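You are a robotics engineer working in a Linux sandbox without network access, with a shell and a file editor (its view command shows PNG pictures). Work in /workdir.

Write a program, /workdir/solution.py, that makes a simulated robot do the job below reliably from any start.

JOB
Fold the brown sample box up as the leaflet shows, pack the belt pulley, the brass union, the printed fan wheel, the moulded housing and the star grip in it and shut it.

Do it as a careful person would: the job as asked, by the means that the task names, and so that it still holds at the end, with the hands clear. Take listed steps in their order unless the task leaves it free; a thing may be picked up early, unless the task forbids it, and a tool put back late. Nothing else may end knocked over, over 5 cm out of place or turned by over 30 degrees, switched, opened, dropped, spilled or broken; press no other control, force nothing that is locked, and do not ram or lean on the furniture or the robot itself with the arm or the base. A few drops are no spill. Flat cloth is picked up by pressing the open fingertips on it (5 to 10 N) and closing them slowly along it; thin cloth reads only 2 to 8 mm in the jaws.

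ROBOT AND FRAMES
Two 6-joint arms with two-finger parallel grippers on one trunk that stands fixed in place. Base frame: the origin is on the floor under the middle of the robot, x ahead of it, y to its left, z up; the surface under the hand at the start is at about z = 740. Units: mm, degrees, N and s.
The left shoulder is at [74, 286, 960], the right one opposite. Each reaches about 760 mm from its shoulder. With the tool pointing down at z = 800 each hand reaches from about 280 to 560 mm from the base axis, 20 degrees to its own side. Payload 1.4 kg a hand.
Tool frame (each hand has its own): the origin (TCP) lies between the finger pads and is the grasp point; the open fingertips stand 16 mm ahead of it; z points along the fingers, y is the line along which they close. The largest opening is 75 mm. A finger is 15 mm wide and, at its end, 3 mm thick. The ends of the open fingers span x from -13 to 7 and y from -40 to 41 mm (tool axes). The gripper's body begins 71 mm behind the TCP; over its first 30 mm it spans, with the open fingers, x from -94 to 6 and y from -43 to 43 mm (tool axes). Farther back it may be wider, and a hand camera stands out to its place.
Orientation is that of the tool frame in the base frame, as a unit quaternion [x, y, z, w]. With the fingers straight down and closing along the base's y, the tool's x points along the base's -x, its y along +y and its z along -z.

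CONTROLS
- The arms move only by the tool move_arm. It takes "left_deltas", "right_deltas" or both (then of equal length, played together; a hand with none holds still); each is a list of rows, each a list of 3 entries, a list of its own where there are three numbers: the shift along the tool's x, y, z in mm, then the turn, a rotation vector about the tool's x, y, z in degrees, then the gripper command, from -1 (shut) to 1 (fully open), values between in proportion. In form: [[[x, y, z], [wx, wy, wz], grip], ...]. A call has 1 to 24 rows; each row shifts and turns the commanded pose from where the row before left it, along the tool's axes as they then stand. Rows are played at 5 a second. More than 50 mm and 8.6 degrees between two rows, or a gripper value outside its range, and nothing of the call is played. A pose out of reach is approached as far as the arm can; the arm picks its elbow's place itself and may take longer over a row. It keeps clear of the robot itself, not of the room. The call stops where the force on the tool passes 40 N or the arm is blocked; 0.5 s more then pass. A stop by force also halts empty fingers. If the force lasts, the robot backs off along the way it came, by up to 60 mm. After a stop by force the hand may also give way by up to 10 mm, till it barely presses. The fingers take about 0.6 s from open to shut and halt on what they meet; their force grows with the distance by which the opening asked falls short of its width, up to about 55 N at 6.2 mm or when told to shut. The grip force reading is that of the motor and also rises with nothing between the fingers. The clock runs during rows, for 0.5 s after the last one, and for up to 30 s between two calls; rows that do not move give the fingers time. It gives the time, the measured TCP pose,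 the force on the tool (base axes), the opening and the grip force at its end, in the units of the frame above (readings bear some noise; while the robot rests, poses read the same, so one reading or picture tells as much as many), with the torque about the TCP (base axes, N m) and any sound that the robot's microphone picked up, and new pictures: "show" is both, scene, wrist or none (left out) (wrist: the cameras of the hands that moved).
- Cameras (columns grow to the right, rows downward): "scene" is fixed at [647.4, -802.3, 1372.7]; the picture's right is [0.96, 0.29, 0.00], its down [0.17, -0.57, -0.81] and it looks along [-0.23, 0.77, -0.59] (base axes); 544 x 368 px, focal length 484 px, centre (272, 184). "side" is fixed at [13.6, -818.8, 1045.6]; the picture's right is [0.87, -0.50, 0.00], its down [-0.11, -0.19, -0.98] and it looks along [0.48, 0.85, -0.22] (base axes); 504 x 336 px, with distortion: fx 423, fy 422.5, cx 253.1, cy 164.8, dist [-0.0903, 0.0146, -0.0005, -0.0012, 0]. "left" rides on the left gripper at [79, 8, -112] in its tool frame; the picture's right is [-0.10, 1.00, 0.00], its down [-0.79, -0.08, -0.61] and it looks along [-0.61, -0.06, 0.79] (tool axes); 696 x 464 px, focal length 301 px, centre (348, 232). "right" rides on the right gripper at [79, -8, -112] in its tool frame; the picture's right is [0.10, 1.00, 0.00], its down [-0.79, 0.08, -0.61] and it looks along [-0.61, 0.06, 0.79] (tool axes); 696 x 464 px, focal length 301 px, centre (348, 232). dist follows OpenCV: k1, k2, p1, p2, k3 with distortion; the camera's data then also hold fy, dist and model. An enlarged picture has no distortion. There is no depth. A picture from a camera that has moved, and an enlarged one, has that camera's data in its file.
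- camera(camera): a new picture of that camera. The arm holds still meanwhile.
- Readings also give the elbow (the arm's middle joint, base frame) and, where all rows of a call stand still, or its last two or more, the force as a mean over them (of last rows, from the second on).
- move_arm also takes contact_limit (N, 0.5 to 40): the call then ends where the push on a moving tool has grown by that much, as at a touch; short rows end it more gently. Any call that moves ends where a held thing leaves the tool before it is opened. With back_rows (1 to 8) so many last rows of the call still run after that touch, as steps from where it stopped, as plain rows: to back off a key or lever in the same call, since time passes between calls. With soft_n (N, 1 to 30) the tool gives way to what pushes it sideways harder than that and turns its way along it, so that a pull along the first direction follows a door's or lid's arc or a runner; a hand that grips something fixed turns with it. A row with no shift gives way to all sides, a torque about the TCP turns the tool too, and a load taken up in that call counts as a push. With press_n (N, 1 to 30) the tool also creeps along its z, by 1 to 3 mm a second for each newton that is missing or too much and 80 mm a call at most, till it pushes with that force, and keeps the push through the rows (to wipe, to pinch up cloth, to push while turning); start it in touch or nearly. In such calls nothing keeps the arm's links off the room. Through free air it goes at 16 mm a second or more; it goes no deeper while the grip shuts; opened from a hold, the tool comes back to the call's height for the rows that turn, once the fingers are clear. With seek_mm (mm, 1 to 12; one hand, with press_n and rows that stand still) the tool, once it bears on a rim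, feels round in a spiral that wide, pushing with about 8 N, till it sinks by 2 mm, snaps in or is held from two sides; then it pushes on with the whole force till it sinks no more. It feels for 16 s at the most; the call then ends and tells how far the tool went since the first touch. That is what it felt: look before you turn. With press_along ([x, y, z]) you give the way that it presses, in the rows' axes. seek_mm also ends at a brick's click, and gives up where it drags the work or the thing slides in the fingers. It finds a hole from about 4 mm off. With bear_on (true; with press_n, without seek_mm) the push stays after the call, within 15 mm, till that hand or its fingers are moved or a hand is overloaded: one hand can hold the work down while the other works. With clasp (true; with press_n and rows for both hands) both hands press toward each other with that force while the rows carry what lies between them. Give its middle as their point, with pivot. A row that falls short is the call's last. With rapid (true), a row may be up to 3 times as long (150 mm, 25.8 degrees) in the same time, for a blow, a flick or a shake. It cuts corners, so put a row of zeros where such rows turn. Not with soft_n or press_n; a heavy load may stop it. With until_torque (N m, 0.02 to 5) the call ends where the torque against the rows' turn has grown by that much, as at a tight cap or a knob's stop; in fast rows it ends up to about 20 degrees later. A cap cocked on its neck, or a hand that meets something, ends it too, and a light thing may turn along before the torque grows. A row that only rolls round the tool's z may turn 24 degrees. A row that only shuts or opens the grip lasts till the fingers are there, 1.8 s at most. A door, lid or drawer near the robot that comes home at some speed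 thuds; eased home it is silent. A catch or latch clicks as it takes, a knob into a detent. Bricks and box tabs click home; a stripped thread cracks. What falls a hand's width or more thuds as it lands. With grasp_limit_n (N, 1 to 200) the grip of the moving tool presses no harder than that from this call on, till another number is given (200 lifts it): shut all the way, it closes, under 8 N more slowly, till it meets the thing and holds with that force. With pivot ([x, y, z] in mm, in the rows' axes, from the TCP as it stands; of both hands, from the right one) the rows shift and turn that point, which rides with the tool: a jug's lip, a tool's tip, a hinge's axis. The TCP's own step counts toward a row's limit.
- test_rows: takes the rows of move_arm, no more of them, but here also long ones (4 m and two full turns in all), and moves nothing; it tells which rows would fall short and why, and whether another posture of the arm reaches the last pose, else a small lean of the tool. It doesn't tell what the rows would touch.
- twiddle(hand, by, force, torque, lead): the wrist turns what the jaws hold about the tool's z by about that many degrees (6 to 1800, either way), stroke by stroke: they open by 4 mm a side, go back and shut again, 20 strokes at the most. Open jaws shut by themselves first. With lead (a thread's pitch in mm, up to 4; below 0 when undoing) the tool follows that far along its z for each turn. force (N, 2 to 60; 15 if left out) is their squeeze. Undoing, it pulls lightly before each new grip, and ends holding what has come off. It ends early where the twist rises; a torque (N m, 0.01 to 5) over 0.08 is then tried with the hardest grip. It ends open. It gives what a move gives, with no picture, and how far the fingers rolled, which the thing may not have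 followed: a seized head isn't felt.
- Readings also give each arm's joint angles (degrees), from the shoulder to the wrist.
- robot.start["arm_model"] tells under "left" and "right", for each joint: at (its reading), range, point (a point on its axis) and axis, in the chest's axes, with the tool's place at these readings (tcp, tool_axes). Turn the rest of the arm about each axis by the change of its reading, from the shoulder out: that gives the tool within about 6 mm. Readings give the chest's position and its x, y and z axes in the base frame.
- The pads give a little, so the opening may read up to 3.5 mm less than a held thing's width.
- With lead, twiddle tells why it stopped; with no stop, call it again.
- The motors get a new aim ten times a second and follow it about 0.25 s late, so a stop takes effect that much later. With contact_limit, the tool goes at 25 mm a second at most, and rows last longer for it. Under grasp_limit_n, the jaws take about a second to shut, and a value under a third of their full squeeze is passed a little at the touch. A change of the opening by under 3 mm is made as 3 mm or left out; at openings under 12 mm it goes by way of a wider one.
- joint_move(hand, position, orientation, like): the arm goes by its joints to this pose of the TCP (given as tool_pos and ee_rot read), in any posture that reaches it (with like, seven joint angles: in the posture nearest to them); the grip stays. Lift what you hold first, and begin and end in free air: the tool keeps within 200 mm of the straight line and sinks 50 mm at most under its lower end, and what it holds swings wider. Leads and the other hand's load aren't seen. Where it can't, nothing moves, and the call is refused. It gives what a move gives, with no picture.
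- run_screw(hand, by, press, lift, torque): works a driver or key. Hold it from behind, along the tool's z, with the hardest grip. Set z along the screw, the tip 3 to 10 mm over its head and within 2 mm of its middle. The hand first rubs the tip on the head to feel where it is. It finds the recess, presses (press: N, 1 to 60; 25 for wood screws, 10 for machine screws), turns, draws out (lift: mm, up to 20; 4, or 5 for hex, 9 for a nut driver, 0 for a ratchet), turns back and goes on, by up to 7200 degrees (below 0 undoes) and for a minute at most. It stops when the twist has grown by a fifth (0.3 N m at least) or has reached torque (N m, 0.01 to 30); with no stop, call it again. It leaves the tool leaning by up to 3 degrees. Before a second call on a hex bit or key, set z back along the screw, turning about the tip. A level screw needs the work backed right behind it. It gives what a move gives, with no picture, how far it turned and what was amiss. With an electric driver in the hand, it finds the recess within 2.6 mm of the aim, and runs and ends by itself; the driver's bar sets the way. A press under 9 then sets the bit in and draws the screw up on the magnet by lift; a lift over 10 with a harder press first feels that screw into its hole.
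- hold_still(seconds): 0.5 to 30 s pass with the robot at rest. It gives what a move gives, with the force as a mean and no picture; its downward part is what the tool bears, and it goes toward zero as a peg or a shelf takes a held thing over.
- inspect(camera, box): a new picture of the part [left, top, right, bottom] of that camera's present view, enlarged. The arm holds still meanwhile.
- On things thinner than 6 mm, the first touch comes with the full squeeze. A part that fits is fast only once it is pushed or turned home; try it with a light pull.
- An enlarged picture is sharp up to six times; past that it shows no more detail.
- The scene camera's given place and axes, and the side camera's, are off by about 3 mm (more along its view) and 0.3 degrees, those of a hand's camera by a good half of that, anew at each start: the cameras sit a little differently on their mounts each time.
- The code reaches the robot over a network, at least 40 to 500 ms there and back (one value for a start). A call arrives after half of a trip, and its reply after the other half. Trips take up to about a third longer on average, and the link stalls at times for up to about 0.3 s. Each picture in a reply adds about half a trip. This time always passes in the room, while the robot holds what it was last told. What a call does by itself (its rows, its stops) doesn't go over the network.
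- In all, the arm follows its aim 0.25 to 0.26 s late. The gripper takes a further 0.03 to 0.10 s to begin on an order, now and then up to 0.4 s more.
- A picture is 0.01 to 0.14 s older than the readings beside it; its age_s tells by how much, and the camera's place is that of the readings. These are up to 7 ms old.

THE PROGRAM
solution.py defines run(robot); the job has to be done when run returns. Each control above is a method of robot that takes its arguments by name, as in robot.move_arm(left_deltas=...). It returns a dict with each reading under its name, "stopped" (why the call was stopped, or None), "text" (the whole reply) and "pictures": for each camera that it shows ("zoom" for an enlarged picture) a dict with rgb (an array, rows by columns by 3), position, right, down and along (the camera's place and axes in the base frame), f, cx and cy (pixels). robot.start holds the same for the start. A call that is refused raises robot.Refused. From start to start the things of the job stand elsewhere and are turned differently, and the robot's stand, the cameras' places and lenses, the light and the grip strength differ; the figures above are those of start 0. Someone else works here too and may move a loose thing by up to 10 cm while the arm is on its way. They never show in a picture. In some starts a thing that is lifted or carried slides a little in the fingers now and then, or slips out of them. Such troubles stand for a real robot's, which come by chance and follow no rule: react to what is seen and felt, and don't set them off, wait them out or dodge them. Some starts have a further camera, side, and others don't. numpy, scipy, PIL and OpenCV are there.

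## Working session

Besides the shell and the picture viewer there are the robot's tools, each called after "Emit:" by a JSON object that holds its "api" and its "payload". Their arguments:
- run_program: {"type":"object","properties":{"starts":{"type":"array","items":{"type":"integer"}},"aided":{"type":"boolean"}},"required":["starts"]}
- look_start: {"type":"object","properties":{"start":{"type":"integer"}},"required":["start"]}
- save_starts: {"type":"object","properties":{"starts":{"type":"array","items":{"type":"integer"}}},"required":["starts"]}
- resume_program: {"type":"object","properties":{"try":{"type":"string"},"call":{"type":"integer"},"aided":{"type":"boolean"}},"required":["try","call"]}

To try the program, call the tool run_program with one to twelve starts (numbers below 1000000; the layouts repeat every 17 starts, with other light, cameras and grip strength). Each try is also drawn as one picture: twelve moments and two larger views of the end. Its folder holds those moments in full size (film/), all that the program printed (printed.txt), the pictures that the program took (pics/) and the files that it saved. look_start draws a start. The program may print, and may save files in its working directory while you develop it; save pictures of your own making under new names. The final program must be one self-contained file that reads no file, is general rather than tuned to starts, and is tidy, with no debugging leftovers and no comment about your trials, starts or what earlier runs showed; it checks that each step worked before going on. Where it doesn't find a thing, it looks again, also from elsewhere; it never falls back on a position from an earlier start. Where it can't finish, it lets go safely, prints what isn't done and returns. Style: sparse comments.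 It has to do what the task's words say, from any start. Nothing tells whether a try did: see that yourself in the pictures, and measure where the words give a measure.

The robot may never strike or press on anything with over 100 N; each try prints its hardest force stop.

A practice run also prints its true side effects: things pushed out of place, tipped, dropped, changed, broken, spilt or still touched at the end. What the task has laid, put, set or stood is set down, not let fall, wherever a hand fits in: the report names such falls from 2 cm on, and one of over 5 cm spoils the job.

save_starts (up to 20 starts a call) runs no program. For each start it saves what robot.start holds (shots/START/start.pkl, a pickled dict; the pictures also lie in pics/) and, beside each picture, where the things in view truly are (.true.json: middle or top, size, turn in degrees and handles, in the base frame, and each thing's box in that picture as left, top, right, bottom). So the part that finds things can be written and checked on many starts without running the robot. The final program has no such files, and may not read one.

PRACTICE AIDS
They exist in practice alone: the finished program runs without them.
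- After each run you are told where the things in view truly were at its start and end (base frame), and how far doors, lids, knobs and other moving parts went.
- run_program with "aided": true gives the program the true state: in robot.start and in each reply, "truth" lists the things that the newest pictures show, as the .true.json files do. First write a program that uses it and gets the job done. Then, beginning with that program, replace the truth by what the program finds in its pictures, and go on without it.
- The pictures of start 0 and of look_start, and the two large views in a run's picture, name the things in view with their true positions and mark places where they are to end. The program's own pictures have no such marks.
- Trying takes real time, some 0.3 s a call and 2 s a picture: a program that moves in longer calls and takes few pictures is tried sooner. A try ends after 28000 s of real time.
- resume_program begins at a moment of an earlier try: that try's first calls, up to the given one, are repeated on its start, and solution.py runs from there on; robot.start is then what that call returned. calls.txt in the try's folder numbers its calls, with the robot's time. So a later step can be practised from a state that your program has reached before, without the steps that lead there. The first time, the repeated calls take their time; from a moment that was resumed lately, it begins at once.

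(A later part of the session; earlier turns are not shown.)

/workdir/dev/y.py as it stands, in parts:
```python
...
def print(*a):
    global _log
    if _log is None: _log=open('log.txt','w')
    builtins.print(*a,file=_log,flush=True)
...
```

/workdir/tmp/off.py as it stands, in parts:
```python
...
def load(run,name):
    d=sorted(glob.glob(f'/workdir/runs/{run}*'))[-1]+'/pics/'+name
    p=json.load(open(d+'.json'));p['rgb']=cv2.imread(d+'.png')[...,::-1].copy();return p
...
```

View /workdir/tmp/a.png

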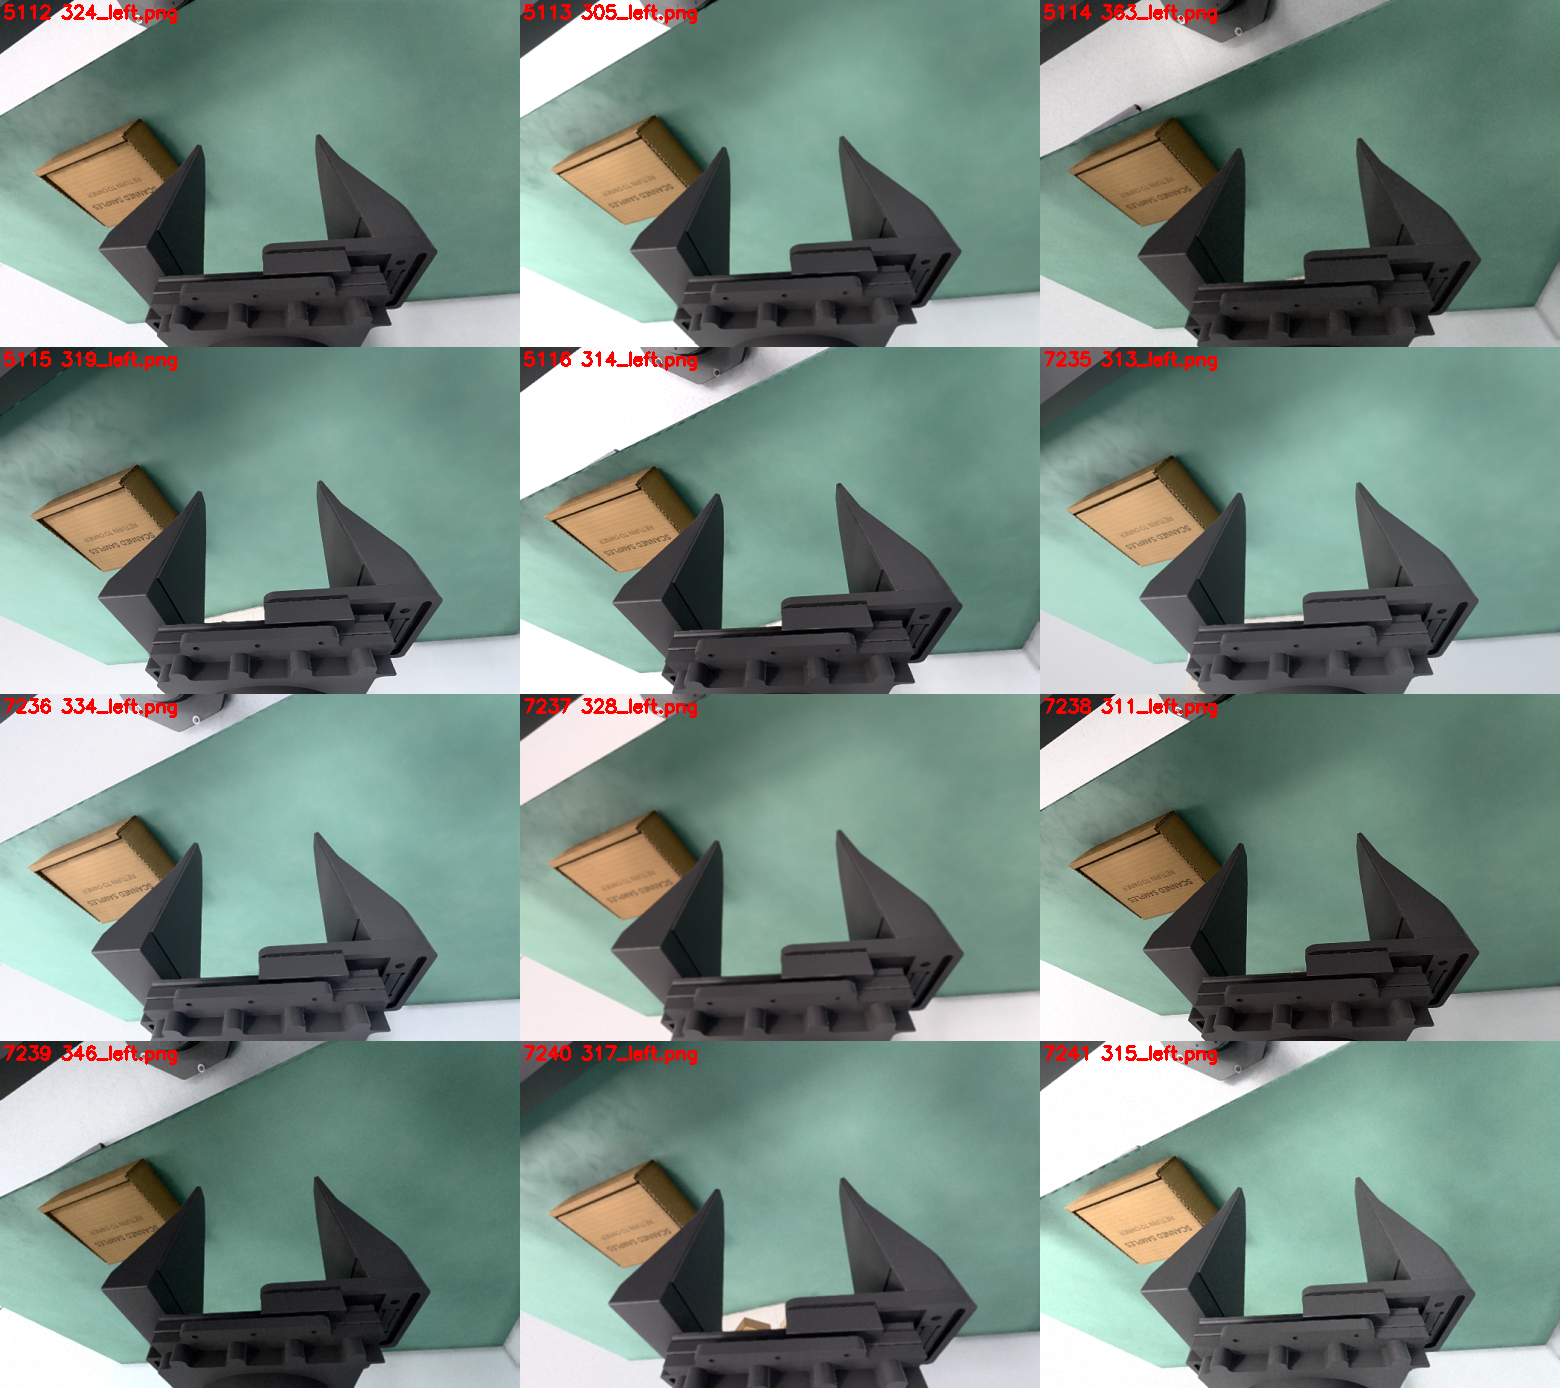

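```bash
cd /workdir && sed -n 1330,1677p solution.py
```

```text
            F = flap_frame('tuck', {**self.world.angles(), 'back': back, 'tuck': angle})
            return Way(hand(at(F, [r, 0, lift]) + Y * 55 * SIGN[k],
                            -F[:3, 0] * cos(47) - Y * sin(47) * SIGN[k], -Y * SIGN[k]), width, **more)

        def under(t):
            back, angle, width = low + (68 - low) * t, 65 - 53 * t, 68 - 44 * t
            return grip(back, angle, width, 4 + 15 * t, width / 2 - 38 * sin(angle) - 2, speed=14)
        self.travel({k: grip(low, 65, 68, 52, -15)}, ceiling=150)
        self.go({k: [grip(low, 65, 68, 4, -15, speed=12)] + [under(t) for t in (0, .33, .66, 1)]}, rest=2)
        self.go({k: grip(68, 12)}, rest=2)
        self.holds_card(k)
        self.go({k: [grip(b, a, speed=20) for b, a in ((60, 35), (52, 58), (45, 82), (42, 106), (42, 128))]}, rest=1)
        self.holds_card(k)
        self.go({k: [grip(42, 100, speed=20), grip(42, 70, speed=20), grip(42, 70, 30), grip(42, 70, 30), grip(42, 70, 30, 55)]})
        self.world.expect('tuck', 69, 4)
        self.world.expect('back', 38, 4)
        self.let_go()

    def at_wings(self, down, way, *args, **more):
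        """Both hands' ways at the wings, with the lid rocked that much of the way down to the table."""
        D = blend(folded(self.world.angles())['lid'], np.eye(4), down, CREASES['back'][1])
        return {k: way(k, *args, **more).seen_from(D) for k in SIGN}

    def flatten_wing(self, k, hold):
        """With the lid on the table: pushes a wing over, no faster than it yields, till it lies on the lid."""
        o, s, push = OTHER[k], SIGN[k], partial(wing_push, k)
        self.go({o: hold.but(push=(0, 2.5 * s, -16)), k: [push(66, 0, 68, r=22, speed=5), push(35, 0, 68, 50, 22, speed=8)]})
        self.go({k: push(66, 1.5, r=26, speed=6)})
        angle, force = 66, 2
        while angle < 140:
            way, before = push(angle + 15, force, r=np.interp(angle, [80, 115], [30, 27]), speed=5), angle
            self.go({k: way}, rest=1)
            _, v, z = at(self.here(k).M, way.pt) * [1, s, 1] - [0, 86, HALF_CARD]
            angle = np.degrees(np.arctan2(abs(z), v))
            force += np.clip((before + 12 - angle) / 10, -1.5, 1)
            check(14 < np.hypot(v, z) < 42, 'the finger has slipped off the wing')
            check(force < 12, 'the wing does not yield')
        self.go({k: [push(160, 6, speed=5), push(174, 12, speed=5)], o: hold.but(push=(0, s, -12))}, rest=2)

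    def fold_wings(self):
        """Bends both wings up, rocks the lid on to the table and lays them flat, so that they spring back to square."""
        both, first = self.at_wings, {k: np.clip(self.world.angle(f'{k} wing'), 36, 80) for k in SIGN}

        def grip(k, t, *args, **more):
            return wing_grip(k, first[k] + (80 - first[k]) * t, *args, **more)
        self.travel(both(0, grip, 0, 60, 58, -15), ceiling=110)
        self.go(both(0, grip, 0, 60, 16, -15, speed=12), rest=2)
        self.go(legs(both(0, grip, 0, 30, 16, -8), both(0, grip, 0)), rest=2)
        for k in SIGN:
            self.holds_card(k)
        self.go(legs(*[both(t, grip, t, speed=15) for t in (.25, .5, .75, 1)]), rest=1)
        self.flatten_wing('left', grip('right', 1, speed=8))
        self.flatten_wing('right', wing_push('left', 174, 0))
        self.go(legs(*[both(1, wing_push, a, f, speed=8) for a, f in ((160, 3), (130, 1.5), (105, .5), (90, 0))],
                     both(1, grip, 1, 22, 22, 4), both(1, grip, 1, 0, 22)), rest=2)
        self.go(legs(*[both(t, grip, 1, 0, 22, speed=15) for t in (.66, .33, 0)]), rest=1)
        self.go(legs(both(0, grip, 1, 26, 22), both(0, grip, 1, 26, 22), both(0, grip, 1, 26, 62)))
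        self.world.expect('back', self.world.angle('back') - 4, 3)
        for k in SIGN:
            self.world.expect(f'{k} wing', 82, 4)

    def nudge_wings(self):
        """Leaves both wings leaning in, so that they will pass between the side walls."""
        def push(angle, force=0, r=20, **more):
            return self.at_wings(0, wing_push, angle, force, 72, 0, r, **more)
        self.travel(push(66, r=56), ceiling=110)
        self.go(legs(push(45, speed=12), push(80, .6, speed=5), push(96, 1.5, speed=5), push(108, 2.2, speed=5)), rest=2)
        self.go(legs(push(100, .5, 36, speed=8), push(94, r=62)))
        self.world.expect('back', self.world.angle('back') - 2, 3)
        for k in SIGN:
            self.world.expect(f'{k} wing', 98, 4)

    def can_take(self, k, part):
        x, y = middle(part) * [1, SIGN[k]]
        return x > 160 and y > 0 and np.hypot(x - 60, y - 300) < 600 and self.misses(part) < 3

    def misses(self, part):
        return sum(not is_new(part, [p]) for p in self.missed)

    def grasp(self, k, part, others):
        """The way to take a part across a narrow side, with room for the fingers and the arm."""
        level, obstacles, options = self.world.box()[2, 3], self.obstacles(others), []
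        platform = 178 + 10 * self.misses(part) - 10 * (HULL[:, 0] > 10)
        for azimuth in range(0, 360, 5):
            R = facing(-Z, lean(azimuth, 0))
            flat = part @ R[:2, :2]
            centre = R[:2, :2] @ (flat.min(0) + flat.max(0)) / 2
            width = np.ptp(flat[:, 1])
            for tilt, spare in ((0, 20), (0, 10), (15, 20), (30, 20), (-20, 20), (-30, 20)):
                way = tip_at(R @ rot(Y, -tilt), A([*centre, level + 3.5 + abs(tilt) / 20]), min(75, width + spare))
                q = self.world.joints(k, way.M)
                cost = width + max(tilt / 2, -tilt) - spare * .7 + abs(q[5] - 40) / 40 - 3 * min(room(k, way.M) - 8, 0)
                cost += 5 * max(0, *platform - at(fk(k, q), HULL)[:, 0]) - 2 * min(clearance(way.M, way.width, obstacles), 8)
                options.append((cost, way))
        return min(options, key=lambda option: option[0])[1]

    def pick(self, k, part, parts, on_card):
        """The way in which the hand has taken the part, and the other parts."""
        way = self.grasp(k, part, [p for p in parts if p is not part])
        self.travel({k: way.shifted(Z * 66, width=75)}, 70, np.eye(4), look=True)
        seen = self.parts_seen(k, on_card)
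        others = [p for p in seen + parts if is_new(p, [part])]
        for part in [p for p in seen if not is_new(p, [part])][:1]:
            way = self.grasp(k, part, others)
            self.go({k: [way.shifted(Z * 66), way.shifted(Z * 30), way.but(speed=10)]}, np.eye(4), rest=1)
            if apart(self.hands.where(k), way.M) < 10:
                self.hands.squeeze(k, 25)
                if self.hands.reply[k + '_width'] > 10:
                    return way.but(width=0), others
            self.go({k: [way.but(speed=8), way, way.shifted(Z * 66)]}, np.eye(4))
        return None, others

    def fetch(self, k, part, parts, deliver, on_card=False):
        """Picks the part up and delivers it. False if it has slipped out on the way."""
        B = self.world.box()
        u, v, _ = at(inv(B), [*middle(part), TABLE])
        if self.has_tray() and abs(v) < 140 and (u > 70 or u < -80 and B[0, 3] < 385):
            self.slide(B @ pose(None, -Y * np.sign(v) * (160 - abs(v)) if u > 0 else X * (400 - B[0, 3])))
            self.let_go()
            self.scan(*SIGN)
        way, others = self.pick(k, part, parts, on_card)
        if way is None:
            self.missed.append(part)
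            return True
        try:
            deliver(k, way, others)
            return True
        except Slipped:
            self.slips += 1
            check(self.slips < 12, 'the parts keep slipping out of the fingers')
            way = Way(self.hands.where(k))
            self.go({k: [way, way.shifted(Z * (TABLE + 90 - way.M[2, 3]))]}, np.eye(4))
            return False
        finally:
            self.hands.limit = 200

    def set_down(self, k, way, frame=None):
        self.go({k: [way.shifted(Z * 12, speed=12), way.but(speed=5, push=-2 * Z)]}, frame, rest=2, carrying=True)
        if self.hands.reply[k + '_width'] < 10:
            raise Slipped('the hand is empty')
        check(at(self.here(k).M, TIP)[2] < 22, 'the part cannot be set down')
        way = way.but(width=self.hands.reply[k + '_width'] + 9)
        self.go({k: [way.but(push=-2 * Z)] * 3 + [way, way.shifted(Z * 20, speed=10), way.shifted(Z * 62)]}, frame)

    def put(self, k, way, others):
        s, R = SIGN[k], way.M[:3, :3]
        if R[2, 0] > .1:  # leaning back, the hand would not fit into the tray
            return self.set_aside(k, way, others)
        u, v = max(self.spots, key=lambda spot: spot[1] * s)
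        goal = tip_at(rot(Z, 90 * s - np.degrees(np.arctan2(R[1, 0], R[0, 0]))) @ R, A([u, v, at(way.M, TIP)[2] - TABLE + 2.8]), 0)
        if not self.in_tray(way.M[:2, 3]):
            self.travel({k: goal.shifted([0, 160 * s - v, 22])}, 28, carrying=True, look=True)
            hits, misses = self.votes[k].sum(1)
            check(misses < 15 + hits / 2, 'the box has moved')
        self.travel({k: goal.shifted(Z * 22)}, 28, carrying=True)
        self.set_down(k, goal)
        self.spots.remove((u, v))

    def in_tray(self, p):
        return (abs(at(inv(self.world.box()), [*p, TABLE])[:2]) < [80, 91]).all()

    def tidy_tray(self):
        """Picks up what has fallen into the tray and sets it down in a free place."""
        for k, s in [*SIGN.items()] * 2:
            self.travel({k: tip_at(facing(-Z, Y * s), A([0, 10 * s, 105]), 75)}, look=True)
            seen = self.parts_seen(k, True)
            packed = at(self.world.box(), [(*spot, 0) for spot in SPOTS if spot not in self.spots] + [(0, 999, 0)])[:, :2]
            strays = [p for p in seen if self.in_tray(middle(p)) and cdist([middle(p)], packed).min() > 22]
            mine = [p for p in strays if self.can_take(k, p)]
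            if mine and self.spots:
                self.fetch(k, mine[0], seen, self.put, True)
            self.scan(k)
            if k == 'right' and not strays:
                break

    def pack(self):
        self.scan(*SIGN)
        for x, y in ((290, 290), (400, 260), (270, 330), (300, 400), (420, 420), (470, 250)):
            for k in SIGN:
                while self.spots:
                    self.scan(k, x=x, y=y)
                    seen = self.parts_seen(k)
                    mine = [p for p in seen if self.can_take(k, p) and not self.in_tray(middle(p))]
                    if not mine:
                        break
                    if not self.fetch(k, mine[0], seen, self.put):
                        self.scan(*SIGN)
                        self.tidy_tray()
        check(not self.spots, 'not all parts were found')

    def brace(self, k, push=(0, 0, 0), up=0):
        """A fingertip on top of the side wall, which keeps the tray from sliding."""
        return tip_at(facing(lean(-100 * SIGN[k], 28), -X), A([-30, SIGN[k] * self.ledge, 47 + up]), 0, push, speed=8)

    def take_brace(self, k):
        for self.ledge in (86.5, 82.5, 78.5):
            self.go({k: [self.brace(k, up=14), self.brace(k), self.brace(k, (1.5, -.7 * SIGN[k], -14))]})
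            if at(self.here(k).M, TIP)[2] > 41:
                return
            self.go({k: self.let_up(k, 70 - at(self.here(k).M, TIP)[2])})
        raise Failed('the finger slips off the side wall')

    def drop_brace(self, k):
        way = self.brace(k)
        self.go({k: [way, way.shifted([0, 16 * SIGN[k], 8]), way.shifted([0, 35 * SIGN[k], 70], speed=30)]})

    def swing_lid(self, k):
        """Astride the lid, the hand swings it over till the tuck hangs above the front wall."""
        o, s = OTHER[k], SIGN[k]

        def astride(back, lid, force=0, gap=0, **more):
            azimuth, dip, roll, r, v = (np.interp(back + lid, [40, 100, 112, 150], values) for values in (
                [68, 90, 90, 90], [28, 52, 52, 52], [40, 0, 0, -12], [100, 94, 94, 97], [58, 58, 58, -52]))
            z = lean(-s * azimuth, dip)
            R = facing(z, s * np.cross(lean(0, roll), z))
            F = flap_frame('lid', {**self.world.angles(), 'back': back, 'lid': lid})
            M, pt = touching(R, F, r, v * np.sign(F[1, 1]) * s, 127.5, 87.5, gap, 37.5 * np.sign(R[0, 1]))
            return Way(M, 75, F[:3, 2] * force, pt, **more)
        back, lid = self.world.angle('back'), self.world.angle('lid')
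        start = astride(back, lid, gap=10)
        self.travel({k: start.shifted([-15, 45 * s, 15]), o: self.brace(o, up=20)}, ceiling=130)
        self.look(o)
        self.take_brace(o)
        self.go({k: start.but(speed=12)})
        anchor = self.here(o).M
        stages = [(a, 5, 1.3) for a in (50, 65, 80, 90) if a > back] + [(90, 22, 2.2)] + [(90, a, 1.7) for a in (35, 48, 64)]
        for back, angle, force in stages:
            way = astride(back, max(lid, angle), force, speed=11)
            self.go({k: way, o: self.brace(o, (1.5 if angle < 30 else .5, .7 * s, -14))})
            check(apart(self.here(k).M, way.M) < 24 and apart(self.here(o).M, anchor) < 14, 'the lid does not come down')

    def guide_tuck(self, k):
        """The front finger bends the tuck in over the front wall while the rear one brings the lid down. True if it went in."""
        o, s = OTHER[k], SIGN[k]
        corner = A([4, -37.5 * s, 15])

        def shoehorn(u, z, roll, back, down):
            R = facing(-Y * s * cos(52) - rot(Y, -roll) @ Z * sin(52), Y * s)
            return tip_at(R, A([u, -52 * s, z]), 75, (back, 0, -down), corner, torque=Y * .075 * down, speed=4)

        def pad():
            return at(self.here(k).M, corner)
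        u, z = -49, 60
        for _ in range(4):
            self.go({k: shoehorn(-84, z + 15, 12, 0, 2), o: self.brace(o, (0, 0, -16))}, rest=1)
            lead = z + 14 - pad()[2]
            for force in (.4, 1.3, 2.2, 3.1):
                self.go({k: shoehorn(u, z + 2 + np.clip(lead, -6, 6), 12, force, 2.5)}, rest=1)
                lead += .7 * (z - pad()[2])
                if pad()[0] > u - 3:
                    break
            if pad()[0] < u - 12:  # the tuck has run against the front wall
                z += 4
            else:
                self.go({k: [shoehorn(u - 1, z - 5, 13, min(force - 2, -1), 3.5), shoehorn(-53, 44, 13, -1.8, 5)]}, rest=1)
                if pad()[2] < 50:
                    break
                u, z = u + (4 if pad()[0] < -49 else -4), z - 2
            self.go({k: [shoehorn(-60, 66, 12, -1, 2), shoehorn(-84, 77, 12, -1, 2)]})
        else:
            return False
        self.go({k: shoehorn(-65, 46, 10, -3.5, 3.5)}, rest=1)
        self.go({k: [shoehorn(-68, 57, 0, -3, 3.5), shoehorn(-85, 60, -2, -2, 2.5), shoehorn(-85, 63, -2, -1, 1.5)]}, rest=1)
        self.drop_brace(o)
        self.go({k: shoehorn(-85, 51, -2, -1, 7)}, rest=1)
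        self.go({k: [shoehorn(-85, 55, -2, 0, 1), shoehorn(-85, 80, -2, 0, 0)]})
        return True

    def leave_lid(self, k):
        """Draws the hand up beyond the reach of a lid that may spring open, then to its side."""
        way = self.here(k)
        self.go({k: [way.shifted(Z * 12, speed=5), way.shifted(Z * (210 - way.M[2, 3]), speed=15)]})
        self.go({k: self.station(k, 340, 230)}, np.eye(4))

    def shut(self):
        k, o = 'right', 'left'
        if not self.at_home(20, 7):
            self.straighten()
        if self.world.angle('lid') < 28:
            self.nudge_wings()
            self.overlook(70)
            self.refold(WINGS, SIGN)
            check(min(map(self.world.angle, WINGS)) > 82, 'a wing stands out')
        R, spot = facing(lean(-90 * SIGN[k], 65), Y * SIGN[k]), A([-52, 0, 50])
        if self.world.angle('lid') < 74:
            self.swing_lid(k)
            if not self.guide_tuck(k):
                self.leave_lid(k)
                self.drop_brace(o)
                for name, angle in (('back', 49), ('lid', 45), ('tuck', 66)):
                    self.world.expect(name, angle, 5)
                raise Failed('the tuck does not go in')
        else:
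            self.travel({k: tip_at(R, spot + Z * 55, 26)})
        self.go({k: [tip_at(R, spot + Z * up, 26, -Z * f, speed=v) for up, f, v in ((35, 0, 15), (0, 3, 5), (0, 10, 4))]}, rest=2)
        self.go({k: tip_at(R, spot + Z * 2, 26, speed=5)})
        self.leave_lid(k)
        for name, angle in (('back', 90), ('lid', 92), ('tuck', 87)):
            self.world.expect(name, angle, 3)

    def steps(self):
        return [Step('find the box', self.calibrate),
                Step('make room', self.clear),
                Step('straighten the blank', self.straighten),
                *[Step(f'raise the {k} side', partial(self.raise_side, k), 0, {f'{k} side': 50}) for k in SIGN],
                *[Step(f'fold the {k} ears in', partial(self.fold_ears, k), 0, {f'{k} front ear': 40, f'{k} back ear': 50})
                  for k in SIGN],
                Step('roll the front wall', self.roll_front, 0, {'front': 80, 'top': 60, 'inner': 60}),
                Step('square the back ears', self.square_ears, 60, {f'{k} back ear': 81 for k in SIGN}),
                Step('raise the back wall', self.raise_back, 90, {'back': 20}),
                Step('fold the tuck', self.fold_tuck, 90, {'tuck': 45}),
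                Step('fold the wings', self.fold_wings, 90, dict.fromkeys(WINGS, 70)),
                Step('pack the parts', self.pack, 70),
                Step('shut the lid', self.shut, 0, {'back': 80, 'lid': 85})]

    def reached(self, step):
        return all(self.world.angle(name) > angle for name, angle in step.least.items())

    def attempt(self, step, tries=4):
        """Does the step and sees whether it has worked. Gives the trouble if it cannot be done."""
        for i in range(tries):
            try:
                if i:
                    self.recover(step)
                if not (i and step.least and self.reached(step)):
                    step.action()
                if step.u is not None:
                    self.overlook(step.u)
                    self.refold(step.least, [k for k in SIGN if k != self.holder])
                    check(self.reached(step), 'the card has sprung back')
                return None
            except (Failed, self.robot.Refused, np.linalg.LinAlgError) as error:
                trouble = str(error)
        return trouble


def run(robot):
    job = Job(robot)
    steps, trouble = job.steps(), None
    while steps and not trouble:
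        trouble = job.attempt(steps[0])
        steps = steps[trouble is None:]
    with suppress(Failed, robot.Refused):
        job.withdraw() if trouble else job.scan(*SIGN)
    if trouble:
        print(f'Gave up: {trouble}. Not done: {", ".join(step.name for step in steps)}.')
    else:
        print('The box is folded, packed and shut.')
```

```bash
cd /workdir && cat runs/10[12]_*/calls.txt | awk '{$1="";$2="";$3="";print}' | sort | uniq -c; python3 - <<'E'
import glob,json,numpy as np,os
f=glob.glob('runs/101_start5100/pics/*_left.json')[0];print(json.load(open(f)))
for d in sorted(glob.glob('runs/10[12]_start*')):
    hits=[]
    for f in glob.glob(d+'/pics/*_left.json')+glob.glob(d+'/pics/*_right.json'):
        j=json.load(open(f));j=j.get('camera',j) if isinstance(j.get('camera'),dict) else j
        p=np.array(j['position']);a=np.array(j['along']);s=1 if 'left' in f else -1
        if 955<p[2]<995 and 55<p[1]*s<125 and a[1]*s<-.5 and a[2]<-.7 and abs(a[0])<.2: hits.append((os.path.basename(f)[:-5],p.round().tolist()))
    print(d,sorted(hits))
E
```

```text
     48    camera
     13    joint_move
   6621    move_arm
{'position': [276.6, 135.4, 963.2], 'right': [0.9998, -0.017, 0.0089], 'down': [-0.0179, -0.6559, 0.7547], 'along': [-0.007, -0.7547, -0.656], 'f': 301.3, 'cx': 348.0, 'cy': 232.0, 'age_s': 0.029}
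runs/101_start5100 []
runs/101_start5101 []
runs/101_start5102 []
runs/101_start5103 []
runs/101_start5104 []
runs/101_start5105 []
runs/101_start5106 []
runs/101_start5107 []
runs/101_start5108 []
runs/101_start5109 []
runs/101_start5110 []
runs/101_start5111 []
runs/102_start5112 []
runs/102_start5113 []
runs/102_start5114 []
runs/102_start5115 []
runs/102_start5116 []
runs/102_start7235 []
runs/102_start7236 []
runs/102_start7237 []
runs/102_start7238 []
runs/102_start7239 []
runs/102_start7240 []
runs/102_start7241 []
```

```bash
cd /workdir && cmp solution.py runs/102_start7241/solution.py && cmp solution.py runs/101_start5100/solution.py && echo unchanged; grep -n "open(\|truth\|print(\|import " solution.py; grep -n "#" solution.py; python3 -m pyflakes solution.py 2>&1 | head
```

```text
unchanged
2:import itertools
3:import re
4:from collections import namedtuple
5:from contextlib import suppress
6:from functools import partial
8:import cv2
9:import numpy as np
10:from scipy.spatial.distance import cdist
11:from scipy.spatial.transform import Rotation
552:def footprint(pic, C, pixels, heights):
570:            part = footprint(view.pic, C, np.argwhere(patch)[:, ::-1], (level + 2, level + 16))
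1675:        print(f'Gave up: {trouble}. Not done: {", ".join(step.name for step in steps)}.')
1677:        print('The box is folded, packed and shut.')
130:# ---------------------------------------------------------------- arm
197:# ---------------------------------------------------------------- box
198:# Box frame: x from the front wall to the lid, y to the left, origin under the middle of the floor.
269:# ---------------------------------------------------------------- seeing
604:# ---------------------------------------------------------------- moving
753:# ---------------------------------------------------------------- the job
799:# u: where along the box to look at the result; least: the angles that the creases must keep
1476:        if R[2, 0] > .1:  # leaning back, the hand would not fit into the tray
1581:            if pad()[0] < u - 12:  # the tuck has run against the front wall
python3.13: No module named pyflakes
```

```bash
cd /workdir && python3 - <<'E'
import glob,json,numpy as np,os
for d in sorted(glob.glob('runs/098_start600[56]')):
    hits=[]
    for f in glob.glob(d+'/pics/*_left.json')+glob.glob(d+'/pics/*_right.json'):
        j=json.load(open(f))
        p=np.array(j['position']);a=np.array(j['along']);s=1 if 'left' in f else -1
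        if 955<p[2]<995 and 55<p[1]*s<125 and a[1]*s<-.5 and a[2]<-.7 and abs(a[0])<.2: hits.append((os.path.basename(f)[:-5],p.round().tolist()))
    print(d,sorted(hits))
E
```

```text
runs/098_start6005 [('239_left', [347.0, 94.0, 980.0]), ('243_right', [362.0, -86.0, 972.0]), ('255_left', [346.0, 94.0, 980.0]), ('259_right', [363.0, -86.0, 973.0])]
runs/098_start6006 []
```

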